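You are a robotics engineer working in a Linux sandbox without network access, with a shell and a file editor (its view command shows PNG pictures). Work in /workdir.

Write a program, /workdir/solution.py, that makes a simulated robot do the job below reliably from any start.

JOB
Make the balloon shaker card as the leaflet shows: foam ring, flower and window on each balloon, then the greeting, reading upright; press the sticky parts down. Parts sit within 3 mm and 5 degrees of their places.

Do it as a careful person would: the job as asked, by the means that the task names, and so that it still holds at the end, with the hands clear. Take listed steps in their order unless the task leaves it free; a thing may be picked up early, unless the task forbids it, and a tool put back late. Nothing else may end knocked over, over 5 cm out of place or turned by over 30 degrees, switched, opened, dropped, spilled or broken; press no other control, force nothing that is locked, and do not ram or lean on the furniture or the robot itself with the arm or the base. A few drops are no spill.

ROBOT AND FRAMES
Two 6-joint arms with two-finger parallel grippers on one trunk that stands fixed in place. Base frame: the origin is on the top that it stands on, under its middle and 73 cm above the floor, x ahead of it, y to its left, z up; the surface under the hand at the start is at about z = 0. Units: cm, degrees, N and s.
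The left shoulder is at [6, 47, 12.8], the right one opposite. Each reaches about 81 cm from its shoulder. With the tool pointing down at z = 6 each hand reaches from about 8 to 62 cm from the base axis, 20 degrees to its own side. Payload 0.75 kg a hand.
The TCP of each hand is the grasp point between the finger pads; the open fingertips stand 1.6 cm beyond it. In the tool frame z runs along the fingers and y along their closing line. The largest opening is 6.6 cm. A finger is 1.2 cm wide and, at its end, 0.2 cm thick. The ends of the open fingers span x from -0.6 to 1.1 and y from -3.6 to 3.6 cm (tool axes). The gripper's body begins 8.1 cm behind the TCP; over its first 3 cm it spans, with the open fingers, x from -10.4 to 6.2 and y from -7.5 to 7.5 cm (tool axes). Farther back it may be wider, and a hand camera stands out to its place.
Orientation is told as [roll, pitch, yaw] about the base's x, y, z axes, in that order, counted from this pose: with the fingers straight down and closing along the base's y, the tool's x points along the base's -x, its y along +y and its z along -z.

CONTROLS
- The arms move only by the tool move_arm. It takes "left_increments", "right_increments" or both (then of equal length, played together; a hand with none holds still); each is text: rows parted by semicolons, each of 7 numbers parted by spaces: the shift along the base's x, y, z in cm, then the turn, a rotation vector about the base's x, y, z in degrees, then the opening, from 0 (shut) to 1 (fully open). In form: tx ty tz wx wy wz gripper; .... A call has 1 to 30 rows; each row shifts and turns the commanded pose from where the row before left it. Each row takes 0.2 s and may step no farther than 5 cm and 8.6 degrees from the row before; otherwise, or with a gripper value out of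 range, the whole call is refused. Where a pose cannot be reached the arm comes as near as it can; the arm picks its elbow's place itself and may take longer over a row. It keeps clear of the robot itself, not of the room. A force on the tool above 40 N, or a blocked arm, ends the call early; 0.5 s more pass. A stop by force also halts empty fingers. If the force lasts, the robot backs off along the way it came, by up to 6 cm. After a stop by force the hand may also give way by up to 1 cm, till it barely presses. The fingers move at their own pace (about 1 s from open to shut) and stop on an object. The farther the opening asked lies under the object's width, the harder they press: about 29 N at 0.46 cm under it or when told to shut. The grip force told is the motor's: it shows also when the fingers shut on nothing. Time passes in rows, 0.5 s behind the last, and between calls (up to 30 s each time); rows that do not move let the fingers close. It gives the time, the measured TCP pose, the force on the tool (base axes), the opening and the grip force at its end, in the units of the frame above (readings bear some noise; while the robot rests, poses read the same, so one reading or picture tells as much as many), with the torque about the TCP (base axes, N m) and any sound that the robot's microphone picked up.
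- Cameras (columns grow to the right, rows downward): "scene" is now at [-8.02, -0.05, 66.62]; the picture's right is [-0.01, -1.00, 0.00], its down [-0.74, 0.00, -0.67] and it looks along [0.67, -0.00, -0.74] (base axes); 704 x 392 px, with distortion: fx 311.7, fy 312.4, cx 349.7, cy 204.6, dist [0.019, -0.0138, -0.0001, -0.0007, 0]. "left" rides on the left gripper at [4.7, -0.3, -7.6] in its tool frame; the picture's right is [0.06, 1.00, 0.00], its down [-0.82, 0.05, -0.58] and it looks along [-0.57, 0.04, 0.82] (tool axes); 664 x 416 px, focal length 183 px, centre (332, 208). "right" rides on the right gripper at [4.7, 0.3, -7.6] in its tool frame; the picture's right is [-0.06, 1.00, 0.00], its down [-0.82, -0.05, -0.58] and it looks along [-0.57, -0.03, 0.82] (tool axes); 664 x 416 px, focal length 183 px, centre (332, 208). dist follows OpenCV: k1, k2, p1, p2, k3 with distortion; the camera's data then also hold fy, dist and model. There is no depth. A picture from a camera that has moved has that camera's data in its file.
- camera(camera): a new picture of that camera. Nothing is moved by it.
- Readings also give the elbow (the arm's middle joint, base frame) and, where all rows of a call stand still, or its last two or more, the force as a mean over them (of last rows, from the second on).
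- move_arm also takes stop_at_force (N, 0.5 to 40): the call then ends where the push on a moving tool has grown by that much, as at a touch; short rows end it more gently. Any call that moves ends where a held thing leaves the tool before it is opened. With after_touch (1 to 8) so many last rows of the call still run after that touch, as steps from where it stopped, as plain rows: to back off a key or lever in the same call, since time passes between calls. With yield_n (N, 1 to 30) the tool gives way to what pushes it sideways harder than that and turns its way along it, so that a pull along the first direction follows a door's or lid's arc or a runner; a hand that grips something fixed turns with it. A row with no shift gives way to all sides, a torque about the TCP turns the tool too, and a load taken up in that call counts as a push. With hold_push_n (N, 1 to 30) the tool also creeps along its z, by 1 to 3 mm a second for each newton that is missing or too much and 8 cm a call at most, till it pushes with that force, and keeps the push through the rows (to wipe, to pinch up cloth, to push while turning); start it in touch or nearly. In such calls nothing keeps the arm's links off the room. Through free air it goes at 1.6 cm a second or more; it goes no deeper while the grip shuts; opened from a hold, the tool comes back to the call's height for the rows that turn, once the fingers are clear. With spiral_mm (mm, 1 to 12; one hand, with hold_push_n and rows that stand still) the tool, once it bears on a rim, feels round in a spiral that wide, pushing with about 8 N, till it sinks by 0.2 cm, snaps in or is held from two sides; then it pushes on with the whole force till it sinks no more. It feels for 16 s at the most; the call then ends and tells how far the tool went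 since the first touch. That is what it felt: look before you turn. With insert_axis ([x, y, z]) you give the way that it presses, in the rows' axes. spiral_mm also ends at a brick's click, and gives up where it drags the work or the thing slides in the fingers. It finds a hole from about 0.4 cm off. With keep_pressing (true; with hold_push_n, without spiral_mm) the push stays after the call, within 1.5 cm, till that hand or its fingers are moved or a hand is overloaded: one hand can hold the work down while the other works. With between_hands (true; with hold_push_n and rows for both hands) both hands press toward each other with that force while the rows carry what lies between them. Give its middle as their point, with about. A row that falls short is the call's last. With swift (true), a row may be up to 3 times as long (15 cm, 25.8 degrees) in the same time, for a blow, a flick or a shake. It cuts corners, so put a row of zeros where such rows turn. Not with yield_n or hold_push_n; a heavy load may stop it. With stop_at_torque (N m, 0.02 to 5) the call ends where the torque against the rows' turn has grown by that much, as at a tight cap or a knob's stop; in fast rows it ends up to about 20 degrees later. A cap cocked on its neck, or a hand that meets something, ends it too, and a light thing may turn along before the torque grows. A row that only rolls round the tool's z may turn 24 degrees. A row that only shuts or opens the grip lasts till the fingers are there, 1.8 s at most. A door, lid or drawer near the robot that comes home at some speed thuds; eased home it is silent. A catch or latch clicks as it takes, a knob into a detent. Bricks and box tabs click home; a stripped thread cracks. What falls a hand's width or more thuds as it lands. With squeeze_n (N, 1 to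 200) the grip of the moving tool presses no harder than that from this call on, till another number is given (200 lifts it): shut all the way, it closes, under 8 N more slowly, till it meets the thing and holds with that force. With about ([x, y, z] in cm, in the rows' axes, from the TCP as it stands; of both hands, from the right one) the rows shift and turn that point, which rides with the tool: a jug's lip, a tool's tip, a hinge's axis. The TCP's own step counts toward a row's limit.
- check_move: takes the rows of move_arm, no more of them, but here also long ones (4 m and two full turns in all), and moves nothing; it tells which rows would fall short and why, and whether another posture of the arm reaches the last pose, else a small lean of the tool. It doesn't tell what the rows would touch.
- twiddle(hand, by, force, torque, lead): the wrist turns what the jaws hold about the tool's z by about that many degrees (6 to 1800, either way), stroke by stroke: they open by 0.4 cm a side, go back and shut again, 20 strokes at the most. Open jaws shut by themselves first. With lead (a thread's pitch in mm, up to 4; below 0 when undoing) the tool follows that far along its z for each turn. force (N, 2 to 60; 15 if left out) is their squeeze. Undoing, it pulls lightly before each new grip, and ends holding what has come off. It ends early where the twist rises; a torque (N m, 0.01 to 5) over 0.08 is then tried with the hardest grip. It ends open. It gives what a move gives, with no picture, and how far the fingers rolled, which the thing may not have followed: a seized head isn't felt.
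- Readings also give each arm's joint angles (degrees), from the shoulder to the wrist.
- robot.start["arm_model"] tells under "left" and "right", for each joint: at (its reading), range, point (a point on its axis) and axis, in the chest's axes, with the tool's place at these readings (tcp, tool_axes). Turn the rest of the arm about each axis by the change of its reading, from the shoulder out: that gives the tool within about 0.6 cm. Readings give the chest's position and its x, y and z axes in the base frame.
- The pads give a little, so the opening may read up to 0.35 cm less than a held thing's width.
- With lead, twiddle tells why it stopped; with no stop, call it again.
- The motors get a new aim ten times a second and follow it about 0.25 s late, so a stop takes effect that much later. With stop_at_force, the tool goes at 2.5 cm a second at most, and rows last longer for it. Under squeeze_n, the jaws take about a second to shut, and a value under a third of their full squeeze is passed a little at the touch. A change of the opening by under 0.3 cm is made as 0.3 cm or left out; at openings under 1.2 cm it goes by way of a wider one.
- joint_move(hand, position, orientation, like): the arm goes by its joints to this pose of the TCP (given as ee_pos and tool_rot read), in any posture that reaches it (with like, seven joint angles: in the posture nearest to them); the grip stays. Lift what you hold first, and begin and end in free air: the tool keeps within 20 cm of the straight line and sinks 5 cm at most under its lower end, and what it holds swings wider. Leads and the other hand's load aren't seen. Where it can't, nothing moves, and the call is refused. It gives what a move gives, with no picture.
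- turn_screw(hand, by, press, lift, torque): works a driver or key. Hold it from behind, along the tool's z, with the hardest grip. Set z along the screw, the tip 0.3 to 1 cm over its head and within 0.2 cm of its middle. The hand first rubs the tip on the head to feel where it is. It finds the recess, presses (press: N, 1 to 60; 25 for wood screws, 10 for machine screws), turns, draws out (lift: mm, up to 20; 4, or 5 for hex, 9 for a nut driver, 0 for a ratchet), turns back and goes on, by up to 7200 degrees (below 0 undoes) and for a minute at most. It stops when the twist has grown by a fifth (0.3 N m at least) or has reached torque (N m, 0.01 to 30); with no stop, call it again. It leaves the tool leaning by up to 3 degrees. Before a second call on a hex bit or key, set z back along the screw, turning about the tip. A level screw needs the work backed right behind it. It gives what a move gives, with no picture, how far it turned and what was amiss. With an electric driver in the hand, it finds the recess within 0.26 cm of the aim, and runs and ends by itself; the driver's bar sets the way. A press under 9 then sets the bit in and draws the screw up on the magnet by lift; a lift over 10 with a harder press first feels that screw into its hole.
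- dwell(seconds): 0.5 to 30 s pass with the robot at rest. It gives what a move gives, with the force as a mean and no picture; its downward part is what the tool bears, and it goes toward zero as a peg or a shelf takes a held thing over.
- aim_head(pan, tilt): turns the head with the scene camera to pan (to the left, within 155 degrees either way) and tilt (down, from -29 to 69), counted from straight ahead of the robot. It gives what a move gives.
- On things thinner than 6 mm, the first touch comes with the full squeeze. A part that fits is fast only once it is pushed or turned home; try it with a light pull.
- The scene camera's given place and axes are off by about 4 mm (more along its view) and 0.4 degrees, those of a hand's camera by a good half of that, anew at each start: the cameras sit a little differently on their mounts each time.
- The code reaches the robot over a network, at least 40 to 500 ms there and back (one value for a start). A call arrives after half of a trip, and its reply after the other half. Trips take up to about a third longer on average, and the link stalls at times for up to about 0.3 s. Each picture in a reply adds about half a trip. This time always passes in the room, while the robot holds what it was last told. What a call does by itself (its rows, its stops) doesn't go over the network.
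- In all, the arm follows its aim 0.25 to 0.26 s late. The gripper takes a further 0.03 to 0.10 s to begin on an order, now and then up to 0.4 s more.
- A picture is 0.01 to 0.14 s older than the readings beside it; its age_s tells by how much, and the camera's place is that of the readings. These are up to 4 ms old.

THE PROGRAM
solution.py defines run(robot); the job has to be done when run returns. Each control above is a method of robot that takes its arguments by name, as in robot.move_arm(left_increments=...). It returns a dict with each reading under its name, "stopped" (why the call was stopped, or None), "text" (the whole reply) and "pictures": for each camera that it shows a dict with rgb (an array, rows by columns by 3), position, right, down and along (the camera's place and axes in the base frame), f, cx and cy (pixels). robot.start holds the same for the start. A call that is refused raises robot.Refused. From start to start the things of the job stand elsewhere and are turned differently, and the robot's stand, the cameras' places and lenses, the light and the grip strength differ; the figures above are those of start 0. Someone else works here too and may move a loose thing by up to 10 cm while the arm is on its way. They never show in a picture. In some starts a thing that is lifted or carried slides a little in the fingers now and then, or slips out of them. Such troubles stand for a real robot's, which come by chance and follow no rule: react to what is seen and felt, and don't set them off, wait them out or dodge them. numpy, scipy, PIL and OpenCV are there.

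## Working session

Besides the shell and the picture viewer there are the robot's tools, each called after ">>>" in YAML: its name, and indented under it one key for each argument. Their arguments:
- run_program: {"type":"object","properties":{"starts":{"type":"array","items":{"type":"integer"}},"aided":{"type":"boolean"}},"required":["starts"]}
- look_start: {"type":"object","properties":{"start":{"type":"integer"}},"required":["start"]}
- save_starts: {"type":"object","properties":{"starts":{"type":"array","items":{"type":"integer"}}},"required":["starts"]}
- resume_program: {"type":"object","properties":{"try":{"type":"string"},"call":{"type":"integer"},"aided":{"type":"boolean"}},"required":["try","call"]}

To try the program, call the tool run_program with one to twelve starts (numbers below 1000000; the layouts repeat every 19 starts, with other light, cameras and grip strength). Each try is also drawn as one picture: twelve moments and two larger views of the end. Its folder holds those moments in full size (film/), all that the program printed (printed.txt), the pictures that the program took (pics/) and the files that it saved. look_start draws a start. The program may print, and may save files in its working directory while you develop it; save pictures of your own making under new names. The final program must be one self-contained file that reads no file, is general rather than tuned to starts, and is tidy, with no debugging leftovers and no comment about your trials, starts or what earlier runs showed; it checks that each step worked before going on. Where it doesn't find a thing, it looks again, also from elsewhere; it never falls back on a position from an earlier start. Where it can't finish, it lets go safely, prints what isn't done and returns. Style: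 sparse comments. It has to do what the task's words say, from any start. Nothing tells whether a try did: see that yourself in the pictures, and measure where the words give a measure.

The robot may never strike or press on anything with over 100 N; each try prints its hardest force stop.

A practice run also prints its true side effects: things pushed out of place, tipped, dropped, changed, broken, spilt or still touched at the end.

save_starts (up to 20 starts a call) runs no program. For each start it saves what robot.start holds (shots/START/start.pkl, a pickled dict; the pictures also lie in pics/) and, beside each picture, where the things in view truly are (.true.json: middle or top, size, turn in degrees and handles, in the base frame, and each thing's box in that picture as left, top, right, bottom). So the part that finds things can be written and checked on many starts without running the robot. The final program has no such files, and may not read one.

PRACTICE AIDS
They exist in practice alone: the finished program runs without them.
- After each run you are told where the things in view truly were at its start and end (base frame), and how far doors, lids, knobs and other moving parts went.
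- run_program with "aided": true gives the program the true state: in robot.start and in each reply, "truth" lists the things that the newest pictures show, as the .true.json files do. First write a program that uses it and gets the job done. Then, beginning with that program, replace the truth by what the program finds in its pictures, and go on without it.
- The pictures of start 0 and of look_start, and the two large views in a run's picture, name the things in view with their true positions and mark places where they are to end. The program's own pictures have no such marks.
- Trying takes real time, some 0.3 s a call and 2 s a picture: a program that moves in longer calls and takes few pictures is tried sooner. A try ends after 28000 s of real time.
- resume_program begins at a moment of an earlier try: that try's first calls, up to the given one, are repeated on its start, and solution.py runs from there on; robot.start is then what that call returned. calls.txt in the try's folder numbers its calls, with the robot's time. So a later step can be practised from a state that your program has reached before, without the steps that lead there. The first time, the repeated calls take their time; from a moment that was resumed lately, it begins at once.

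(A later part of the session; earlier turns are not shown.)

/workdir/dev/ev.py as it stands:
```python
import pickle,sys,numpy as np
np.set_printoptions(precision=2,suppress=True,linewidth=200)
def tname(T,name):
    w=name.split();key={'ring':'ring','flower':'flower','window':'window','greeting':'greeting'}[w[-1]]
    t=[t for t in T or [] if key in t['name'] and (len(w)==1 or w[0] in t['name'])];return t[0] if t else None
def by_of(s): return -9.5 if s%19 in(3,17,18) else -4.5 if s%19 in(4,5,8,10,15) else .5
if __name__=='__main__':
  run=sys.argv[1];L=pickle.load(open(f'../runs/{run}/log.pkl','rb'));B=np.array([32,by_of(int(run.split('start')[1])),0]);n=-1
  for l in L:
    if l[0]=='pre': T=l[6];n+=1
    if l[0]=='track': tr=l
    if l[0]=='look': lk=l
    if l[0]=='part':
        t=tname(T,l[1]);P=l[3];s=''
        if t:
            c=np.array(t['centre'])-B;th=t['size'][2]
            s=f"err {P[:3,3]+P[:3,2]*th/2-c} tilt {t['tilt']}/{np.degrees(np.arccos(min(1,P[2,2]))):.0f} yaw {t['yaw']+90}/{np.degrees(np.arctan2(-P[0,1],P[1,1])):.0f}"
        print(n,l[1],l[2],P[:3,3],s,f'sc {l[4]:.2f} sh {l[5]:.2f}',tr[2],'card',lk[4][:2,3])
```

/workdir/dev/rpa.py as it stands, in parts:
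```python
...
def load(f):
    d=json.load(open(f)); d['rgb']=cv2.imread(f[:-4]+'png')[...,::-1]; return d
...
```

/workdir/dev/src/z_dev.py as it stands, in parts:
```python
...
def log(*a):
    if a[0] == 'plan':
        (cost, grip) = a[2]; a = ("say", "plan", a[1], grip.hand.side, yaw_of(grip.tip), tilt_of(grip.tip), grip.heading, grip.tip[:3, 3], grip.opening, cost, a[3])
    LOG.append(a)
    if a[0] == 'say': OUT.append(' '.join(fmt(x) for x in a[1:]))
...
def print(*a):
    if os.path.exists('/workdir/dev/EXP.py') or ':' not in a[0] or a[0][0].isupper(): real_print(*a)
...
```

>>> run_program:
  starts: [0,1,2,3,4,5,6,7,8,9,10,11]
  aided: true

```text
start 0: the program ran to its end; ended at 427 s after 182 calls; force stops 0; side effects: sc ring medium is still touched; picture: runs/073_start0/film.png
truly, at the start (base frame, cm): large sticky foam ring middle [33.5, 15.5, 2.9], turned -90.0 degrees; gold flower charm middle [25.5, 31.0, 2.8], turned -90.0 degrees; pink balloon window middle [33.5, -23.0, 2.7], turned -90.0 degrees; medium sticky foam ring middle [25.5, -14.5, 2.9], turned -90.0 degrees; purple flower charm middle [33.5, -30.0, 2.8], turned -90.0 degrees; teal balloon window middle [33.5, 24.0, 2.7], turned -90.0 degrees; small sticky foam ring middle [25.5, 23.0, 2.9], turned -90.0 degrees; red flower charm middle [33.5, 31.0, 2.8], turned -90.0 degrees; orange balloon window middle [33.5, -14.5, 2.7], turned -90.0 degrees; blue greeting strip middle [25.5, -25.7, 2.8], turned -90.0 degrees; printed balloon card middle [29.2, 0.5, 1.8], turned -90.0 degrees; shaker card board middle [32.0, 0.5, 1.4], turned -90.0 degrees; shaker card leaflet middle [59.2, -0.8, 13.3], turned -82.0 degrees
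truly, at the end (base frame, cm): large sticky foam ring middle [31.2, 5.9, 2.1], turned -90.0 degrees; gold flower charm middle [25.5, 31.0, 2.8], turned -90.0 degrees; pink balloon window middle [31.2, 5.9, 2.4], turned -89.0 degrees; medium sticky foam ring middle [32.1, 0.1, 3.2], turned -90.0 degrees; purple flower charm middle [33.5, -30.0, 2.8], turned -90.0 degrees; teal balloon window middle [33.5, 24.0, 2.7], turned -90.0 degrees; small sticky foam ring middle [30.6, -5.3, 2.1], turned -91.0 degrees; red flower charm middle [33.5, 31.0, 2.8], turned -90.0 degrees; orange balloon window middle [33.5, -14.5, 2.7], turned -90.0 degrees; blue greeting strip middle [24.8, 0.5, 2.0], turned -90.0 degrees; shaker card board middle [32.0, 0.5, 1.4], turned -90.0 degrees; printed balloon card middle [29.2, 0.5, 1.8], turned -90.0 degrees; yellow t-shirt middle [33.5, 51.6, 2.8], its own corners (two of the hem, then the upper outer ends) [[39.8, 49.8, 0.2], [36.9, 58.5, 0.2], [33.9, 61.2, 0.1], [37.9, 43.4, 0.1]], the middle of its top edge [23.5, 53.7, 0.2], 21% lying open; shaker card leaflet middle [59.2, -0.8, 13.3], turned -82.0 degrees
Traceback (most recent call last):
  File "solution.py", line 1532, in run
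    exec(open('/workdir/dev/EXP.py').read(), {**globals(), 'robot': robot})
    ~~~~^^^^^^^^^^^^^^^^^^^^^^^^^^^^^^^^^^^^^^^^^^^^^^^^^^^^^^^^^^^^^^^^^^^
  File "<string>", line 45, in <module>
  File "<string>", line 27, in state_of
KeyError: 'tilt'

start 1: the program ran to its end; ended at 688 s after 330 calls; force stops 0; side effects: none; picture: runs/073_start1/film.png
truly, at the start (base frame, cm): large sticky foam ring middle [33.5, 15.5, 2.9], turned -90.0 degrees; gold flower charm middle [25.5, 31.0, 2.8], turned -90.0 degrees; pink balloon window middle [33.5, -23.0, 2.7], turned -90.0 degrees; medium sticky foam ring middle [25.5, -14.5, 2.9], turned -90.0 degrees; purple flower charm middle [33.5, -30.0, 2.8], turned -90.0 degrees; teal balloon window middle [33.5, 24.0, 2.7], turned -90.0 degrees; small sticky foam ring middle [25.5, 23.0, 2.9], turned -90.0 degrees; red flower charm middle [33.5, 31.0, 2.8], turned -90.0 degrees; orange balloon window middle [33.5, -14.5, 2.7], turned -90.0 degrees; blue greeting strip middle [25.5, -25.7, 2.8], turned -90.0 degrees; printed balloon card middle [29.2, 0.5, 1.8], turned -90.0 degrees; shaker card board middle [32.0, 0.5, 1.4], turned -90.0 degrees; shaker card leaflet middle [58.3, -4.8, 13.3], turned -83.0 degrees
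truly, at the end (base frame, cm): large sticky foam ring middle [31.1, 5.8, 2.1], turned -90.0 degrees; gold flower charm middle [25.5, 31.0, 2.8], turned -90.0 degrees; pink balloon window middle [31.2, 5.8, 2.4], turned -89.0 degrees; medium sticky foam ring middle [32.1, -0.2, 2.1], turned -102.0 degrees; purple flower charm middle [33.5, -30.0, 2.8], turned -90.0 degrees; teal balloon window middle [33.5, 24.0, 2.7], turned -90.0 degrees; small sticky foam ring middle [30.7, -5.3, 2.1], turned -90.0 degrees; red flower charm middle [33.5, 31.0, 2.8], turned -90.0 degrees; orange balloon window middle [33.5, -14.5, 2.7], turned -90.0 degrees; blue greeting strip middle [24.8, 0.5, 2.0], turned -90.0 degrees; printed balloon card middle [29.2, 0.5, 1.8], turned -90.0 degrees; shaker card board middle [32.0, 0.5, 1.4], turned -90.0 degrees; shaker card leaflet middle [58.3, -4.8, 13.3], turned -83.0 degrees
medium ring: it has slipped from the fingers
medium ring: it has slipped from the fingers
medium ring: it has slipped from the fingers
medium ring: it has slipped from the fingers
medium ring: it has slipped from the fingers
medium ring: it has slipped from the fingers
medium ring: it has slipped from the fingers
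 last):
  File "solution.py", line 1532, in run
    exec(open('/workdir/dev/EXP.py').read(), {**globals(), 'robot': robot})
    ~~~~^^^^^^^^^^^^^^^^^^^^^^^^^^^^^^^^^^^^^^^^^^^^^^^^^^^^^^^^^^^^^^^^^^^
  File "<string>", line 40, in <module>
  File "solution.py", line 1315, in persist
    raise Trouble(f"the {part.name} could not be mounted")
<run_path>.Trouble: the medium ring could not be mounted

start 2: the program ran to its end; ended at 473 s after 200 calls; force stops 0; side effects: sc ring medium is still touched; picture: runs/073_start2/film.png
truly, at the start (base frame, cm): large sticky foam ring middle [33.5, 15.5, 2.9], turned -90.0 degrees; gold flower charm middle [25.5, 31.0, 2.8], turned -90.0 degrees; pink balloon window middle [33.5, -23.0, 2.7], turned -90.0 degrees; medium sticky foam ring middle [25.5, -14.5, 2.9], turned -90.0 degrees; purple flower charm middle [33.5, -30.0, 2.8], turned -90.0 degrees; teal balloon window middle [33.5, 24.0, 2.7], turned -90.0 degrees; small sticky foam ring middle [25.5, 23.0, 2.9], turned -90.0 degrees; red flower charm middle [33.5, 31.0, 2.8], turned -90.0 degrees; orange balloon window middle [33.5, -14.5, 2.7], turned -90.0 degrees; blue greeting strip middle [25.5, -25.7, 2.8], turned -90.0 degrees; printed balloon card middle [29.2, 0.5, 1.8], turned -90.0 degrees; shaker card board middle [32.0, 0.5, 1.4], turned -90.0 degrees; shaker card leaflet middle [59.0, 8.0, 13.3], turned -82.0 degrees
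truly, at the end (base frame, cm): large sticky foam ring middle [31.1, 5.8, 2.1], turned -90.0 degrees; gold flower charm middle [25.5, 31.0, 2.8], turned -90.0 degrees; pink balloon window middle [31.1, 5.7, 2.4], turned -90.0 degrees; medium sticky foam ring middle [32.2, 0.2, 3.0], turned -86.0 degrees; purple flower charm middle [33.5, -30.0, 2.8], turned -90.0 degrees; teal balloon window middle [33.5, 24.0, 2.7], turned -90.0 degrees; small sticky foam ring middle [30.7, -5.4, 2.1], turned -91.0 degrees; red flower charm middle [33.5, 31.0, 2.8], turned -90.0 degrees; orange balloon window middle [33.5, -14.5, 2.7], turned -90.0 degrees; blue greeting strip middle [24.8, 0.5, 2.0], turned -91.0 degrees; shaker card board middle [32.0, 0.5, 1.4], turned -90.0 degrees; printed balloon card middle [29.2, 0.5, 1.8], turned -90.0 degrees; yellow t-shirt middle [33.5, 51.6, 2.8], its own corners (two of the hem, then the upper outer ends) [[39.8, 49.8, 0.2], [36.9, 58.5, 0.2], [33.9, 61.2, 0.1], [37.9, 43.4, 0.1]], the middle of its top edge [23.5, 53.7, 0.2], 21% lying open; shaker card leaflet middle [59.0, 8.0, 13.3], turned -82.0 degrees
medium ring: it has slipped from the fingers
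Traceback (most recent call last):
  File "solution.py", line 1532, in run
    exec(open('/workdir/dev/EXP.py').read(), {**globals(), 'robot': robot})
    ~~~~^^^^^^^^^^^^^^^^^^^^^^^^^^^^^^^^^^^^^^^^^^^^^^^^^^^^^^^^^^^^^^^^^^^
  File "<string>", line 45, in <module>
  File "<string>", line 27, in state_of
KeyError: 'tilt'

start 3: the program ran to its end; ended at 439 s after 195 calls; force stops 0; side effects: sc ring medium is still touched; picture: runs/073_start3/film.png
truly, at the start (base frame, cm): large sticky foam ring middle [33.5, 5.5, 2.9], turned -90.0 degrees; gold flower charm middle [25.5, 21.0, 2.8], turned -90.0 degrees; pink balloon window middle [33.5, -33.0, 2.7], turned -90.0 degrees; medium sticky foam ring middle [25.5, -24.5, 2.9], turned -90.0 degrees; purple flower charm middle [33.5, -40.0, 2.8], turned -90.0 degrees; teal balloon window middle [33.5, 14.0, 2.7], turned -90.0 degrees; small sticky foam ring middle [25.5, 13.0, 2.9], turned -90.0 degrees; red flower charm middle [33.5, 21.0, 2.8], turned -90.0 degrees; orange balloon window middle [33.5, -24.5, 2.7], turned -90.0 degrees; blue greeting strip middle [25.5, -35.7, 2.8], turned -90.0 degrees; yellow t-shirt middle [33.5, 41.6, 2.8], its own corners (two of the hem, then the upper outer ends) [[39.8, 39.8, 0.2], [36.9, 48.5, 0.2], [33.9, 51.2, 0.1], [37.9, 33.4, 0.1]], the middle of its top edge [23.5, 43.7, 0.2], 21% lying open; printed balloon card middle [29.2, -9.5, 1.8], turned -90.0 degrees; shaker card board middle [32.0, -9.5, 1.4], turned -90.0 degrees; die sandwich leaflet middle [60.8, 78.6, 13.3], turned -90.0 degrees; shaker card leaflet middle [59.2, -4.3, 13.3], turned -93.0 degrees
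truly, at the end (base frame, cm): large sticky foam ring middle [31.1, -4.2, 2.1], turned -90.0 degrees; gold flower charm middle [25.5, 21.0, 2.8], turned -90.0 degrees; pink balloon window middle [31.2, -4.1, 2.4], turned -89.0 degrees; medium sticky foam ring middle [32.2, -10.1, 3.0], turned -84.0 degrees; purple flower charm middle [33.5, -40.0, 2.8], turned -90.0 degrees; teal balloon window middle [33.5, 14.0, 2.7], turned -90.0 degrees; small sticky foam ring middle [30.7, -15.4, 2.1], turned -90.0 degrees; red flower charm middle [33.5, 21.0, 2.8], turned -90.0 degrees; orange balloon window middle [33.5, -24.5, 2.7], turned -90.0 degrees; blue greeting strip middle [24.8, -9.6, 2.0], turned -90.0 degrees; shaker card board middle [32.0, -9.5, 1.4], turned -90.0 degrees; printed balloon card middle [29.2, -9.5, 1.8], turned -90.0 degrees; yellow t-shirt middle [33.5, 41.6, 2.8], its own corners (two of the hem, then the upper outer ends) [[39.8, 39.8, 0.2], [36.9, 48.5, 0.2], [33.9, 51.2, 0.1], [37.9, 33.4, 0.1]], the middle of its top edge [23.5, 43.7, 0.2], 21% lying open; shaker card leaflet middle [59.2, -4.3, 13.3], turned -93.0 degrees
small ring: it is not where it was expected
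Traceback (most recent call last):
  File "solution.py", line 1532, in run
    exec(open('/workdir/dev/EXP.py').read(), {**globals(), 'robot': robot})
    ~~~~^^^^^^^^^^^^^^^^^^^^^^^^^^^^^^^^^^^^^^^^^^^^^^^^^^^^^^^^^^^^^^^^^^^
  File "<string>", line 45, in <module>
  File "<string>", line 27, in state_of
KeyError: 'tilt'

start 4: the program ran to its end; ended at 434 s after 184 calls; force stops 0; side effects: sc ring medium is still touched; picture: runs/073_start4/film.png
truly, at the start (base frame, cm): large sticky foam ring middle [33.5, 10.5, 2.9], turned -90.0 degrees; gold flower charm middle [25.5, 26.0, 2.8], turned -90.0 degrees; pink balloon window middle [33.5, -28.0, 2.7], turned -90.0 degrees; medium sticky foam ring middle [25.5, -19.5, 2.9], turned -90.0 degrees; purple flower charm middle [33.5, -35.0, 2.8], turned -90.0 degrees; teal balloon window middle [33.5, 19.0, 2.7], turned -90.0 degrees; small sticky foam ring middle [25.5, 18.0, 2.9], turned -90.0 degrees; red flower charm middle [33.5, 26.0, 2.8], turned -90.0 degrees; orange balloon window middle [33.5, -19.5, 2.7], turned -90.0 degrees; blue greeting strip middle [25.5, -30.7, 2.8], turned -90.0 degrees; printed balloon card middle [29.2, -4.5, 1.8], turned -90.0 degrees; shaker card board middle [32.0, -4.5, 1.4], turned -90.0 degrees; shaker card leaflet middle [57.6, -2.0, 13.3], turned -94.0 degrees
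truly, at the end (base frame, cm): large sticky foam ring middle [31.1, 0.8, 2.1], turned -90.0 degrees; gold flower charm middle [25.5, 26.0, 2.8], turned -90.0 degrees; pink balloon window middle [31.2, 0.7, 2.4], turned -86.0 degrees; medium sticky foam ring middle [32.2, -5.0, 3.1], turned -79.0 degrees; purple flower charm middle [33.5, -35.0, 2.8], turned -90.0 degrees; teal balloon window middle [33.5, 19.0, 2.7], turned -90.0 degrees; small sticky foam ring middle [30.7, -10.4, 2.1], turned -92.0 degrees; red flower charm middle [33.5, 26.0, 2.8], turned -90.0 degrees; orange balloon window middle [33.5, -19.5, 2.7], turned -90.0 degrees; blue greeting strip middle [24.7, -4.5, 2.0], turned -90.0 degrees; shaker card board middle [32.0, -4.5, 1.4], turned -90.0 degrees; printed balloon card middle [29.2, -4.5, 1.8], turned -90.0 degrees; yellow t-shirt middle [33.5, 46.6, 2.8], its own corners (two of the hem, then the upper outer ends) [[39.8, 44.8, 0.2], [36.9, 53.5, 0.2], [33.9, 56.2, 0.1], [37.9, 38.4, 0.1]], the middle of its top edge [23.5, 48.7, 0.2], 21% lying open; shaker card leaflet middle [57.6, -2.0, 13.3], turned -94.0 degrees
Traceback (most recent call last):
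  File "solution.py", line 1532, in run
    exec(open('/workdir/dev/EXP.py').read(), {**globals(), 'robot': robot})
    ~~~~^^^^^^^^^^^^^^^^^^^^^^^^^^^^^^^^^^^^^^^^^^^^^^^^^^^^^^^^^^^^^^^^^^^
  File "<string>", line 45, in <module>
  File "<string>", line 27, in state_of
KeyError: 'tilt'

start 5: the program ran to its end; ended at 403 s after 178 calls; force stops 0; side effects: sc ring medium is still touched; picture: runs/073_start5/film.png
truly, at the start (base frame, cm): large sticky foam ring middle [33.5, 10.5, 2.9], turned -90.0 degrees; gold flower charm middle [25.5, 26.0, 2.8], turned -90.0 degrees; pink balloon window middle [33.5, -28.0, 2.7], turned -90.0 degrees; medium sticky foam ring middle [25.5, -19.5, 2.9], turned -90.0 degrees; purple flower charm middle [33.5, -35.0, 2.8], turned -90.0 degrees; teal balloon window middle [33.5, 19.0, 2.7], turned -90.0 degrees; small sticky foam ring middle [25.5, 18.0, 2.9], turned -90.0 degrees; red flower charm middle [33.5, 26.0, 2.8], turned -90.0 degrees; orange balloon window middle [33.5, -19.5, 2.7], turned -90.0 degrees; blue greeting strip middle [25.5, -30.7, 2.8], turned -90.0 degrees; printed balloon card middle [29.2, -4.5, 1.8], turned -90.0 degrees; shaker card board middle [32.0, -4.5, 1.4], turned -90.0 degrees; shaker card leaflet middle [59.9, -2.3, 13.3], turned -94.0 degrees
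truly, at the end (base frame, cm): large sticky foam ring middle [31.2, 0.8, 2.1], turned -90.0 degrees; gold flower charm middle [25.5, 26.0, 2.8], turned -90.0 degrees; pink balloon window middle [31.1, 0.8, 2.4], turned -89.0 degrees; medium sticky foam ring middle [32.3, -4.9, 3.0], turned -89.0 degrees; purple flower charm middle [33.5, -35.0, 2.8], turned -90.0 degrees; teal balloon window middle [33.5, 19.0, 2.7], turned -90.0 degrees; small sticky foam ring middle [30.7, -10.3, 2.1], turned -91.0 degrees; red flower charm middle [33.5, 26.0, 2.8], turned -90.0 degrees; orange balloon window middle [33.5, -19.5, 2.7], turned -90.0 degrees; blue greeting strip middle [24.8, -4.6, 2.0], turned -90.0 degrees; shaker card board middle [32.0, -4.5, 1.4], turned -90.0 degrees; printed balloon card middle [29.2, -4.5, 1.8], turned -90.0 degrees; yellow t-shirt middle [33.5, 46.6, 2.8], its own corners (two of the hem, then the upper outer ends) [[39.8, 44.8, 0.2], [36.9, 53.5, 0.2], [33.9, 56.2, 0.1], [37.9, 38.4, 0.1]], the middle of its top edge [23.5, 48.7, 0.2], 21% lying open; shaker card leaflet middle [59.9, -2.3, 13.3], turned -94.0 degrees
Traceback (most recent call last):
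  File "solution.py", line 1532, in run
    exec(open('/workdir/dev/EXP.py').read(), {**globals(), 'robot': robot})
    ~~~~^^^^^^^^^^^^^^^^^^^^^^^^^^^^^^^^^^^^^^^^^^^^^^^^^^^^^^^^^^^^^^^^^^^
  File "<string>", line 45, in <module>
  File "<string>", line 27, in state_of
KeyError: 'tilt'

start 6: the program ran to its end; ended at 350 s after 171 calls; force stops 0; side effects: sc ring medium is still touched; picture: runs/073_start6/film.png
truly, at the start (base frame, cm): large sticky foam ring middle [33.5, 15.5, 2.9], turned -90.0 degrees; gold flower charm middle [25.5, 31.0, 2.8], turned -90.0 degrees; pink balloon window middle [33.5, -23.0, 2.7], turned -90.0 degrees; medium sticky foam ring middle [25.5, -14.5, 2.9], turned -90.0 degrees; purple flower charm middle [33.5, -30.0, 2.8], turned -90.0 degrees; teal balloon window middle [33.5, 24.0, 2.7], turned -90.0 degrees; small sticky foam ring middle [25.5, 23.0, 2.9], turned -90.0 degrees; red flower charm middle [33.5, 31.0, 2.8], turned -90.0 degrees; orange balloon window middle [33.5, -14.5, 2.7], turned -90.0 degrees; blue greeting strip middle [25.5, -25.7, 2.8], turned -90.0 degrees; printed balloon card middle [29.2, 0.5, 1.8], turned -90.0 degrees; shaker card board middle [32.0, 0.5, 1.4], turned -90.0 degrees; shaker card leaflet middle [60.3, -2.6, 13.3], turned -92.0 degrees; yellow t-shirt middle [33.5, 51.6, 2.8], its own corners (two of the hem, then the upper outer ends) [[39.8, 49.8, 0.2], [36.9, 58.5, 0.2], [33.9, 61.2, 0.1], [37.9, 43.4, 0.1]], the middle of its top edge [23.5, 53.7, 0.2], 21% lying open
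truly, at the end (base frame, cm): large sticky foam ring middle [31.2, 5.8, 2.1], turned -91.0 degrees; gold flower charm middle [25.5, 31.0, 2.8], turned -90.0 degrees; pink balloon window middle [31.2, 5.8, 2.4], turned -90.0 degrees; medium sticky foam ring middle [32.0, -0.2, 3.1], turned -91.0 degrees; purple flower charm middle [33.5, -30.0, 2.8], turned -90.0 degrees; teal balloon window middle [33.5, 24.0, 2.7], turned -90.0 degrees; small sticky foam ring middle [30.7, -5.4, 2.1], turned -91.0 degrees; red flower charm middle [33.5, 31.0, 2.8], turned -90.0 degrees; orange balloon window middle [33.5, -14.5, 2.7], turned -90.0 degrees; blue greeting strip middle [24.8, 0.4, 2.0], turned -90.0 degrees; shaker card board middle [32.0, 0.5, 1.4], turned -90.0 degrees; printed balloon card middle [29.2, 0.5, 1.8], turned -90.0 degrees; yellow t-shirt middle [33.5, 51.6, 2.8], its own corners (two of the hem, then the upper outer ends) [[39.8, 49.8, 0.2], [36.9, 58.5, 0.2], [33.9, 61.2, 0.1], [37.9, 43.4, 0.1]], the middle of its top edge [23.5, 53.7, 0.2], 21% lying open; shaker card leaflet middle [60.3, -2.6, 13.3], turned -92.0 degrees
Traceback (most recent call last):
  File "solution.py", line 1532, in run
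    exec(open('/workdir/dev/EXP.py').read(), {**globals(), 'robot': robot})
    ~~~~^^^^^^^^^^^^^^^^^^^^^^^^^^^^^^^^^^^^^^^^^^^^^^^^^^^^^^^^^^^^^^^^^^^
  File "<string>", line 45, in <module>
  File "<string>", line 27, in state_of
KeyError: 'tilt'

start 7: the program ran to its end; ended at 483 s after 204 calls; force stops 0; side effects: sc ring medium is still touched; picture: runs/073_start7/film.png
truly, at the start (base frame, cm): large sticky foam ring middle [33.5, 15.5, 2.9], turned -90.0 degrees; gold flower charm middle [25.5, 31.0, 2.8], turned -90.0 degrees; pink balloon window middle [33.5, -23.0, 2.7], turned -90.0 degrees; medium sticky foam ring middle [25.5, -14.5, 2.9], turned -90.0 degrees; purple flower charm middle [33.5, -30.0, 2.8], turned -90.0 degrees; teal balloon window middle [33.5, 24.0, 2.7], turned -90.0 degrees; small sticky foam ring middle [25.5, 23.0, 2.9], turned -90.0 degrees; red flower charm middle [33.5, 31.0, 2.8], turned -90.0 degrees; orange balloon window middle [33.5, -14.5, 2.7], turned -90.0 degrees; blue greeting strip middle [25.5, -25.7, 2.8], turned -90.0 degrees; printed balloon card middle [29.2, 0.5, 1.8], turned -90.0 degrees; shaker card board middle [32.0, 0.5, 1.4], turned -90.0 degrees; shaker card leaflet middle [59.3, 6.3, 13.3], turned -91.0 degrees
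truly, at the end (base frame, cm): large sticky foam ring middle [31.2, 5.7, 2.1], turned -90.0 degrees; gold flower charm middle [25.5, 31.0, 2.8], turned -90.0 degrees; pink balloon window middle [31.2, 5.9, 2.4], turned -89.0 degrees; medium sticky foam ring middle [32.1, -0.4, 3.2], turned -86.0 degrees; purple flower charm middle [33.5, -30.0, 2.8], turned -90.0 degrees; teal balloon window middle [33.5, 24.0, 2.7], turned -90.0 degrees; small sticky foam ring middle [30.6, -5.3, 2.1], turned -90.0 degrees; red flower charm middle [33.5, 31.0, 2.8], turned -90.0 degrees; orange balloon window middle [33.5, -14.5, 2.7], turned -90.0 degrees; blue greeting strip middle [24.7, 0.6, 2.0], turned -90.0 degrees; shaker card board middle [32.0, 0.5, 1.4], turned -90.0 degrees; printed balloon card middle [29.2, 0.5, 1.8], turned -90.0 degrees; yellow t-shirt middle [33.5, 51.6, 2.8], its own corners (two of the hem, then the upper outer ends) [[39.8, 49.8, 0.2], [36.9, 58.5, 0.2], [33.9, 61.2, 0.1], [37.9, 43.4, 0.1]], the middle of its top edge [23.5, 53.7, 0.2], 21% lying open; shaker card leaflet middle [59.3, 6.3, 13.3], turned -91.0 degrees
greeting: it has slipped from the fingers
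Traceback (most recent call last):
  File "solution.py", line 1532, in run
    exec(open('/workdir/dev/EXP.py').read(), {**globals(), 'robot': robot})
    ~~~~^^^^^^^^^^^^^^^^^^^^^^^^^^^^^^^^^^^^^^^^^^^^^^^^^^^^^^^^^^^^^^^^^^^
  File "<string>", line 45, in <module>
  File "<string>", line 27, in state_of
KeyError: 'tilt'

start 8: the program ran to its end; ended at 381 s after 182 calls; force stops 0; side effects: sc ring medium is still touched; picture: runs/073_start8/film.png
truly, at the start (base frame, cm): large sticky foam ring middle [33.5, 10.5, 2.9], turned -90.0 degrees; gold flower charm middle [25.5, 26.0, 2.8], turned -90.0 degrees; pink balloon window middle [33.5, -28.0, 2.7], turned -90.0 degrees; medium sticky foam ring middle [25.5, -19.5, 2.9], turned -90.0 degrees; purple flower charm middle [33.5, -35.0, 2.8], turned -90.0 degrees; teal balloon window middle [33.5, 19.0, 2.7], turned -90.0 degrees; small sticky foam ring middle [25.5, 18.0, 2.9], turned -90.0 degrees; red flower charm middle [33.5, 26.0, 2.8], turned -90.0 degrees; orange balloon window middle [33.5, -19.5, 2.7], turned -90.0 degrees; blue greeting strip middle [25.5, -30.7, 2.8], turned -90.0 degrees; printed balloon card middle [29.2, -4.5, 1.8], turned -90.0 degrees; shaker card board middle [32.0, -4.5, 1.4], turned -90.0 degrees; shaker card leaflet middle [59.0, -6.6, 13.3], turned -97.0 degrees
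truly, at the end (base frame, cm): large sticky foam ring middle [31.3, 1.0, 2.9], turned -91.0 degrees; gold flower charm middle [25.5, 26.0, 2.8], turned -90.0 degrees; pink balloon window middle [31.2, 0.9, 3.2], turned -86.0 degrees; medium sticky foam ring middle [32.2, -4.7, 2.8], turned -89.0 degrees; purple flower charm middle [33.5, -35.0, 2.8], turned -90.0 degrees; teal balloon window middle [33.5, 19.0, 2.7], turned -90.0 degrees; small sticky foam ring middle [30.7, -10.1, 2.7], turned -90.0 degrees; red flower charm middle [33.5, 26.0, 2.8], turned -90.0 degrees; orange balloon window middle [33.5, -19.5, 2.7], turned -90.0 degrees; blue greeting strip middle [24.9, -4.3, 2.7], turned -90.0 degrees; shaker card board middle [32.0, -4.5, 1.4], turned -90.0 degrees; printed balloon card middle [29.3, -4.3, 2.5], turned -90.0 degrees; yellow t-shirt middle [33.5, 46.6, 2.8], its own corners (two of the hem, then the upper outer ends) [[39.8, 44.8, 0.2], [36.9, 53.5, 0.2], [33.9, 56.2, 0.1], [37.9, 38.4, 0.1]], the middle of its top edge [23.5, 48.7, 0.2], 21% lying open; shaker card leaflet middle [59.0, -6.6, 13.3], turned -97.0 degrees
Traceback (most recent call last):
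  File "solution.py", line 1532, in run
    exec(open('/workdir/dev/EXP.py').read(), {**globals(), 'robot': robot})
    ~~~~^^^^^^^^^^^^^^^^^^^^^^^^^^^^^^^^^^^^^^^^^^^^^^^^^^^^^^^^^^^^^^^^^^^
  File "<string>", line 45, in <module>
  File "<string>", line 27, in state_of
KeyError: 'tilt'

start 9: the program ran to its end; ended at 499 s after 225 calls; force stops 0; side effects: sc ring medium is still touched; picture: runs/073_start9/film.png
truly, at the start (base frame, cm): large sticky foam ring middle [33.5, 15.5, 2.9], turned -90.0 degrees; gold flower charm middle [25.5, 31.0, 2.8], turned -90.0 degrees; pink balloon window middle [33.5, -23.0, 2.7], turned -90.0 degrees; medium sticky foam ring middle [25.5, -14.5, 2.9], turned -90.0 degrees; purple flower charm middle [33.5, -30.0, 2.8], turned -90.0 degrees; teal balloon window middle [33.5, 24.0, 2.7], turned -90.0 degrees; small sticky foam ring middle [25.5, 23.0, 2.9], turned -90.0 degrees; red flower charm middle [33.5, 31.0, 2.8], turned -90.0 degrees; orange balloon window middle [33.5, -14.5, 2.7], turned -90.0 degrees; blue greeting strip middle [25.5, -25.7, 2.8], turned -90.0 degrees; printed balloon card middle [29.2, 0.5, 1.8], turned -90.0 degrees; shaker card board middle [32.0, 0.5, 1.4], turned -90.0 degrees; shaker card leaflet middle [59.8, 0.6, 13.3], turned -85.0 degrees
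truly, at the end (base frame, cm): large sticky foam ring middle [31.2, 5.8, 2.1], turned -90.0 degrees; gold flower charm middle [25.5, 31.0, 2.8], turned -90.0 degrees; pink balloon window middle [31.1, 5.6, 2.4], turned -90.0 degrees; medium sticky foam ring middle [32.3, 0.1, 3.1], turned -85.0 degrees; purple flower charm middle [33.5, -30.0, 2.8], turned -90.0 degrees; teal balloon window middle [33.5, 24.0, 2.7], turned -90.0 degrees; small sticky foam ring middle [30.7, -5.4, 2.1], turned -91.0 degrees; red flower charm middle [33.5, 31.0, 2.8], turned -90.0 degrees; orange balloon window middle [33.5, -14.5, 2.7], turned -90.0 degrees; blue greeting strip middle [24.8, 0.5, 2.0], turned -90.0 degrees; shaker card board middle [32.0, 0.5, 1.4], turned -90.0 degrees; printed balloon card middle [29.2, 0.5, 1.8], turned -90.0 degrees; yellow t-shirt middle [33.5, 51.6, 2.8], its own corners (two of the hem, then the upper outer ends) [[39.8, 49.8, 0.2], [36.9, 58.5, 0.2], [33.9, 61.2, 0.1], [37.9, 43.4, 0.1]], the middle of its top edge [23.5, 53.7, 0.2], 21% lying open; shaker card leaflet middle [59.8, 0.6, 13.3], turned -85.0 degrees
large ring: it has slipped from the fingers
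medium ring: it has slipped from the fingers
Traceback (most recent call last):
  File "solution.py", line 1532, in run
    exec(open('/workdir/dev/EXP.py').read(), {**globals(), 'robot': robot})
    ~~~~^^^^^^^^^^^^^^^^^^^^^^^^^^^^^^^^^^^^^^^^^^^^^^^^^^^^^^^^^^^^^^^^^^^
  File "<string>", line 45, in <module>
  File "<string>", line 27, in state_of
KeyError: 'tilt'

start 10: the program ran to its end; ended at 392 s after 170 calls; force stops 0; side effects: sc ring medium is still touched; picture: runs/073_start10/film.png
truly, at the start (base frame, cm): large sticky foam ring middle [33.5, 10.5, 2.9], turned -90.0 degrees; gold flower charm middle [25.5, 26.0, 2.8], turned -90.0 degrees; pink balloon window middle [33.5, -28.0, 2.7], turned -90.0 degrees; medium sticky foam ring middle [25.5, -19.5, 2.9], turned -90.0 degrees; purple flower charm middle [33.5, -35.0, 2.8], turned -90.0 degrees; teal balloon window middle [33.5, 19.0, 2.7], turned -90.0 degrees; small sticky foam ring middle [25.5, 18.0, 2.9], turned -90.0 degrees; red flower charm middle [33.5, 26.0, 2.8], turned -90.0 degrees; orange balloon window middle [33.5, -19.5, 2.7], turned -90.0 degrees; blue greeting strip middle [25.5, -30.7, 2.8], turned -90.0 degrees; printed balloon card middle [29.2, -4.5, 1.8], turned -90.0 degrees; shaker card board middle [32.0, -4.5, 1.4], turned -90.0 degrees; shaker card leaflet middle [60.1, 2.3, 13.3], turned -93.0 degrees
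truly, at the end (base frame, cm): large sticky foam ring middle [31.2, 0.9, 3.2], turned -91.0 degrees; gold flower charm middle [25.5, 26.0, 2.8], turned -90.0 degrees; pink balloon window middle [31.3, 0.9, 3.6], turned -89.0 degrees; medium sticky foam ring middle [32.4, -5.0, 3.2], turned -87.0 degrees; purple flower charm middle [33.5, -35.0, 2.8], turned -90.0 degrees; teal balloon window middle [33.5, 19.0, 2.7], turned -90.0 degrees; small sticky foam ring middle [30.8, -10.2, 3.0], turned -91.0 degrees; red flower charm middle [33.5, 26.0, 2.8], turned -90.0 degrees; orange balloon window middle [33.5, -19.5, 2.7], turned -90.0 degrees; blue greeting strip middle [24.9, -4.4, 3.0], turned -91.0 degrees; shaker card board middle [32.0, -4.5, 1.4], turned -90.0 degrees; printed balloon card middle [29.3, -4.4, 2.8], turned -90.0 degrees; yellow t-shirt middle [33.5, 46.6, 2.8], its own corners (two of the hem, then the upper outer ends) [[39.8, 44.8, 0.2], [36.9, 53.5, 0.2], [33.9, 56.2, 0.1], [37.9, 38.4, 0.1]], the middle of its top edge [23.5, 48.7, 0.2], 21% lying open; shaker card leaflet middle [60.1, 2.3, 13.3], turned -93.0 degrees
Traceback (most recent call last):
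  File "solution.py", line 1532, in run
    exec(open('/workdir/dev/EXP.py').read(), {**globals(), 'robot': robot})
    ~~~~^^^^^^^^^^^^^^^^^^^^^^^^^^^^^^^^^^^^^^^^^^^^^^^^^^^^^^^^^^^^^^^^^^^
  File "<string>", line 45, in <module>
  File "<string>", line 27, in state_of
KeyError: 'tilt'

start 11: the program ran to its end; ended at 435 s after 185 calls; force stops 0; side effects: sc ring medium is still touched; picture: runs/073_start11/film.png
truly, at the start (base frame, cm): large sticky foam ring middle [33.5, 15.5, 2.9], turned -90.0 degrees; gold flower charm middle [25.5, 31.0, 2.8], turned -90.0 degrees; pink balloon window middle [33.5, -23.0, 2.7], turned -90.0 degrees; medium sticky foam ring middle [25.5, -14.5, 2.9], turned -90.0 degrees; purple flower charm middle [33.5, -30.0, 2.8], turned -90.0 degrees; teal balloon window middle [33.5, 24.0, 2.7], turned -90.0 degrees; small sticky foam ring middle [25.5, 23.0, 2.9], turned -90.0 degrees; red flower charm middle [33.5, 31.0, 2.8], turned -90.0 degrees; orange balloon window middle [33.5, -14.5, 2.7], turned -90.0 degrees; blue greeting strip middle [25.5, -25.7, 2.8], turned -90.0 degrees; printed balloon card middle [29.2, 0.5, 1.8], turned -90.0 degrees; shaker card board middle [32.0, 0.5, 1.4], turned -90.0 degrees; shaker card leaflet middle [59.3, -5.4, 13.3], turned -95.0 degrees
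truly, at the end (base frame, cm): large sticky foam ring middle [31.1, 5.9, 2.1], turned -90.0 degrees; gold flower charm middle [25.5, 31.0, 2.8], turned -90.0 degrees; pink balloon window middle [31.1, 5.8, 2.4], turned -89.0 degrees; medium sticky foam ring middle [32.0, 0.1, 3.1], turned -90.0 degrees; purple flower charm middle [33.5, -30.0, 2.8], turned -90.0 degrees; teal balloon window middle [33.5, 24.0, 2.7], turned -90.0 degrees; small sticky foam ring middle [30.7, -5.3, 2.1], turned -91.0 degrees; red flower charm middle [33.5, 31.0, 2.8], turned -90.0 degrees; orange balloon window middle [33.5, -14.5, 2.7], turned -90.0 degrees; blue greeting strip middle [24.8, 0.4, 2.0], turned -90.0 degrees; shaker card board middle [32.0, 0.5, 1.4], turned -90.0 degrees; printed balloon card middle [29.2, 0.5, 1.8], turned -90.0 degrees; yellow t-shirt middle [33.5, 51.6, 2.8], its own corners (two of the hem, then the upper outer ends) [[39.8, 49.8, 0.2], [36.9, 58.5, 0.2], [33.9, 61.2, 0.1], [37.9, 43.4, 0.1]], the middle of its top edge [23.5, 53.7, 0.2], 21% lying open; shaker card leaflet middle [59.3, -5.4, 13.3], turned -95.0 degrees
Traceback (most recent call last):
  File "solution.py", line 1532, in run
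    exec(open('/workdir/dev/EXP.py').read(), {**globals(), 'robot': robot})
    ~~~~^^^^^^^^^^^^^^^^^^^^^^^^^^^^^^^^^^^^^^^^^^^^^^^^^^^^^^^^^^^^^^^^^^^
  File "<string>", line 45, in <module>
  File "<string>", line 27, in state_of
KeyError: 'tilt'
```

```bash
cd /workdir/dev; cat > tc.py <<'E'
import pickle,numpy as np,sys
np.set_printoptions(precision=2,suppress=True,linewidth=200)
from ev import tname
class U(pickle.Unpickler):
    def find_class(s,m,n):
        try: return super().find_class(m,n)
        except Exception: return type(n,(),{})
run,name=sys.argv[1:3]; L=U(open(f'../runs/{run}/log.pkl','rb')).load()
i0=[i for i,l in enumerate(L) if l[0]=='say' and l[1]=='plan' and l[2]==name][int(sys.argv[3])]
n=0
for l in L[i0:]:
    if l[0]=='move':
        r=l[3]; s=l[1]; n+=1
        print('  move',np.array(r[s+'_ee_pos']),'yaw %.0f'%r[s+'_tool_rot'][2],'F',r.get(s+'_mean force',r[s+'_wrist_force']),'w',r[s+'_gripper_width'],'f',r[s+'_finger_force'],(r['stopped'] or '')[:40])
        if n>int(sys.argv[4]): break
    if l[0]=='pre': print(' LOOK',[(t['name'][:6],t['centre'],t['yaw'],t['tilt']) for t in (tname(l[6],name),*[t for t in l[6] if 'printed' in t['name']]) if t])
    if l[0]=='say' and l[1] in('TROUBLE','peel','closed'): print(' ',*l[1:])
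E
python3 tc.py 073_start1 "medium ring" 0 48 | cut -c1-150
```

```text
  move [24.74  0.21  7.62] yaw 1 F [5.2, -13.3, 2.1] w 6.16 f 0.1 
  move [22.52  6.36 15.58] yaw 1 F [-4.0, 7.9, -5.5] w 6.16 f 0.0 
  move [ 25.03 -19.05  13.91] yaw 66 F [0.4, -0.2, 0.0] w 2.46 f 0.0 
  move [ 26.12 -14.71   7.6 ] yaw 66 F [2.8, 3.6, -1.6] w 2.46 f 0.1 
  move [ 26.11 -14.73   7.6 ] yaw 66 F [1.18, 1.9, 0.19] w 5.96 f 0.2 
 LOOK [('medium', [25.5, -14.5, 2.9], -90.0, 0), ('printe', [29.2, 0.5, 1.8], -90.0, 0)]
  move [ 25.68 -14.71   5.12] yaw 66 F [0.2, 0.0, -2.6] w 5.96 f 0.0 
 LOOK [('medium', [25.5, -14.5, 2.9], -90.0, 0), ('printe', [29.2, 0.5, 1.8], -90.0, 0)]
  move [ 26.02 -14.54   5.15] yaw 66 F [-1.7, -0.1, -2.1] w 5.96 f 0.1 
  move [ 25.95 -14.65   4.39] yaw 66 F [-2.3, -1.2, -2.5] w 5.96 f 0.0 
  move [ 25.99 -14.68   4.16] yaw 66 F [1.7, 3.1, -0.6] w 5.96 f 0.1 
  move [ 25.97 -14.62   4.41] yaw 66 F [4.8, 7.0, -0.9] w 5.96 f 0.0 
  move [ 25.94 -14.63   4.37] yaw 66 F [-0.6, 1.4, -1.3] w 5.96 f 0.1 
  move [ 25.94 -14.66   4.39] yaw 66 F [-0.51, -0.38, -0.97] w 4.49 f 1.6 stopped in row 2 (right hand): the held 
  closed 4.49
  move [ 25.86 -14.8    7.19] yaw 66 F [3.7, 6.7, -0.5] w 4.49 f 2.5 
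 LOOK [('medium', [25.5, -14.3, 5.5], -88.0, 3), ('printe', [29.2, 0.5, 1.8], -90.0, 0)]
  move [32.53 -0.83  7.35] yaw 66 F [-3.4, -5.4, -2.2] w 4.49 f 2.2 
  move [32.64 -0.8   7.43] yaw 66 F [-4.83, -8.55, 0.07] w 3.91 f 11.9 
 LOOK [('medium', [32.3, -0.3, 5.8], -88.0, 3), ('printe', [29.2, 0.5, 1.8], -90.0, 0)]
  move [32.68 -0.68  7.44] yaw 66 F [1.1, 1.5, -0.6] w 3.77 f 0.0 stopped in row 1 (right hand): the held 
 LOOK [('medium', [32.3, -0.3, 2.1], -88.0, 0), ('printe', [29.2, 0.5, 1.8], -90.0, 0)]
  TROUBLE medium ring it has slipped from the fingers
  move [ 26.06 -14.6    7.74] yaw 66 F [-2.4, -3.7, -3.1] w 3.77 f 0.1 
  move [ 25.97 -14.34   5.52] yaw 66 F [3.2, 6.6, 0.8] w 3.77 f 0.0 
  move [ 25.97 -14.34   5.53] yaw 66 F [-0.42, -0.8, -0.38] w 4.47 f 0.1 
  move [ 25.95 -14.36   7.41] yaw 66 F [3.5, 6.2, 0.2] w 4.47 f 0.1 
  move [ 23.76 -20.31  15.54] yaw 65 F [1.6, 3.0, -1.7] w 4.47 f 0.1 
  move [31.65  3.41 13.47] yaw -66 F [8.7, -12.6, 3.2] w 6.16 f 0.1 
  move [32.13 -0.77  7.56] yaw -67 F [-6.4, 10.9, -2.8] w 6.16 f 0.1 
  move [32.15 -0.77  7.57] yaw -67 F [-1.7, 2.96, -0.7] w 6.57 f 0.0 
 LOOK [('medium', [32.3, -0.3, 2.1], -88.0, 0), ('printe', [29.2, 0.5, 1.8], -90.0, 0)]
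  move [32.16 -0.78  7.58] yaw -67 F [0.01, 0.09, 0.17] w 6.57 f 0.0 
 LOOK [('medium', [32.3, -0.3, 2.1], -88.0, 0), ('printe', [29.2, 0.5, 1.8], -90.0, 0)]
  move [32.14 -0.72  7.55] yaw -67 F [-4.7, 8.6, -3.4] w 6.57 f 0.0 
  move [32.14 -0.7   7.53] yaw -67 F [-3.91, 5.87, -2.18] w 5.96 f 0.1 
 LOOK [('medium', [32.3, -0.3, 2.1], -88.0, 0), ('printe', [29.2, 0.5, 1.8], -90.0, 0)]
  move [32.35 -0.9   4.27] yaw -67 F [-2.3, 3.7, -3.2] w 5.96 f 0.0 
 LOOK [('medium', [32.3, -0.3, 2.1], -88.0, 0), ('printe', [29.2, 0.5, 1.8], -90.0, 0)]
  move [32.26 -0.81  3.8 ] yaw -67 F [3.6, -3.4, -0.5] w 5.96 f 0.1 
  move [32.2  -0.8   3.54] yaw -67 F [0.8, -0.5, -2.1] w 5.96 f 0.1 
  move [32.21 -0.84  3.67] yaw -67 F [-2.28, 4.9, -0.95] w 4.56 f 1.5 stopped in row 2 (left hand): the held t
  closed 4.56
  move [32.24 -0.84  3.77] yaw -67 F [2.09, -3.78, 1.52] w 3.82 f 7.7 
  move [32.21 -0.82  3.69] yaw -52 F [-4.35, 7.12, -0.07] w 3.84 f 10.5 
  move [32.21 -0.82  3.69] yaw -52 F [1.1, -1.8, -0.4] w 3.82 f 10.2 
  move [32.19 -0.93  4.51] yaw -51 F [9.0, -15.3, 1.7] w 3.84 f 10.4 
 LOOK [('medium', [32.2, -0.6, 3.0], -83.0, 0), ('printe', [29.2, 0.5, 1.8], -90.0, 0)]
  peel False 0.0
  move [32.09 -0.47  4.57] yaw -66 F [-8.5, 13.9, -3.5] w 3.84 f 9.9 
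  move [32.08 -0.5   4.64] yaw -66 F [-6.0, 11.47, -2.7] w 3.84 f 0.1 
 LOOK [('medium', [32.2, -0.1, 2.1], -99.0, 0), ('printe', [29.2, 0.5, 1.8], -90.0, 0)]
  TROUBLE medium ring it has slipped from the fingers
  move [32.09 -0.51  4.66] yaw -66 F [-0.11, 1.63, -0.75] w 4.54 f 0.1 
  move [31.98 -0.58  7.39] yaw -66 F [0.4, -0.9, -2.1] w 4.54 f 0.1 
  move [32.   -0.57  7.41] yaw -66 F [-0.04, -0.05, -1.79] w 6.59 f 0.0 
 LOOK [('medium', [32.2, -0.1, 2.1], -99.0, 0), ('printe', [29.2, 0.5, 1.8], -90.0, 0)]
  move [32.01 -0.56  7.44] yaw -66 F [-0.3, 0.08, -1.8] w 6.59 f 0.0 
 LOOK [('medium', [32.2, -0.1, 2.1], -99.0, 0), ('printe', [29.2, 0.5, 1.8], -90.0, 0)]
  move [32.03 -0.56  7.48] yaw -66 F [-0.01, 0.11, -2.03] w 6.01 f 0.0 
 LOOK [('medium', [32.2, -0.1, 2.1], -99.0, 0), ('printe', [29.2, 0.5, 1.8], -90.0, 0)]
  move [32.21 -0.65  4.41] yaw -67 F [4.9, -8.4, -0.6] w 6.01 f 0.0 
 LOOK [('medium', [32.2, -0.1, 2.1], -99.0, 0), ('printe', [29.2, 0.5, 1.8], -90.0, 0)]
  move [32.15 -0.56  3.79] yaw -67 F [2.8, -4.7, -0.7] w 6.01 f 0.0 
  move [32.12 -0.54  3.45] yaw -67 F [7.6, -13.2, 0.9] w 6.01 f 0.1 
  move [32.11 -0.53  3.71] yaw -67 F [-5.0, 9.3, -2.9] w 6.01 f 0.1 
  move [32.12 -0.55  3.6 ] yaw -67 F [4.7, -8.9, 0.9] w 6.01 f 0.1 
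  move [32.14 -0.54  3.63] yaw -67 F [1.63, -3.51, 0.18] w 4.52 f 1.0 
  closed 4.52
  move [32.19 -0.65  3.62] yaw -67 F [4.49, -8.51, 0.34] w 3.84 f 11.6 
```

```bash
cd /workdir/dev; ls; ls src; wc -l src/*; cat VAR.txt; cat clean.sh
```

```text
AMISS.off
ARG.txt
DROP.off
EXP.off
EXP.py
QUEUE.txt
TOUCH.off
VAR.txt
an1.py
an10.py
an11.py
an12.py
an13.py
an2.py
an3.py
an4.py
an5.py
an6.py
an7.py
an8.py
an9.py
arm.py
card.npy
clean.sh
clean_v58.py
clean_v70.py
col.py
devlog.py
dn.py
dn2.py
ev.py
exp1.py
exp2.py
exp3.py
exp4.py
explib.py
fing.py
hand0.py
kin.py
lint.py
lk.py
m2.py
mont.py
mos.py
mv.py
mv2.py
mvd.py
mvs.py
off.py
ov.py
parts.npy
picks.py
rect0.py
rect1.py
rp.py
rpa.py
rps.py
sc2.py
sc3.py
score.py
slides.py
src
src_v20
src_v27
src_v33
src_v56
src_v58
src_v67
src_v70
stucklib.py
t1.py
t10.py
t11.py
t12.py
t13.py
t14.py
t15.py
t16.py
t2.py
t3.py
t4.py
t5.py
t6.py
t7.py
t8.py
t9.py
t_card.py
t_fl.py
t_fl2.py
t_fl3.py
t_hand.py
t_ring.py
t_scene.py
t_sq.py
tc.py
tint.py
tl.py
tr.py
trace.py
trk.py
tw.py
vis.py
a_geom.py
b_kit.py
c_vision.py
d_board.py
e_arm.py
f_hand.py
g_job.py
z_dev.py
  112 src/a_geom.py
  108 src/b_kit.py
  236 src/c_vision.py
  158 src/d_board.py
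  192 src/e_arm.py
  186 src/f_hand.py
  399 src/g_job.py
  148 src/z_dev.py
 1539 total
{(34.95, 5.63, 31.35, -16.45): 'A', (35.02, 5.66, 36.33, -20.74): 'A', (34.39, 8.62, 36.08, -21.21): 'A', (39.64, 46.98, 36.69, -35.25): 'A', (35.18, 4.51, 34.11, -24.11): 'A', (29.05, 0.84, 41.66, -39.07): 'A', (33.61, 11.24, 36.92, -25.31): 'B', (34.14, 9.57, 28.62, -20.92): 'C', (35.23, 4.2, 28.91, -20.5): 'C', (28.03, 7.56, 36.8, -19.86): 'D', (28.94, 1.72, 32.91, -25.88): 'D', (27.65, 8.85, 28.56, -21.02): 'D'}#!/bin/sh
cd /workdir/dev
cat src/[a-g]_*.py | grep -v '^ *log(' > ../solution.py
```

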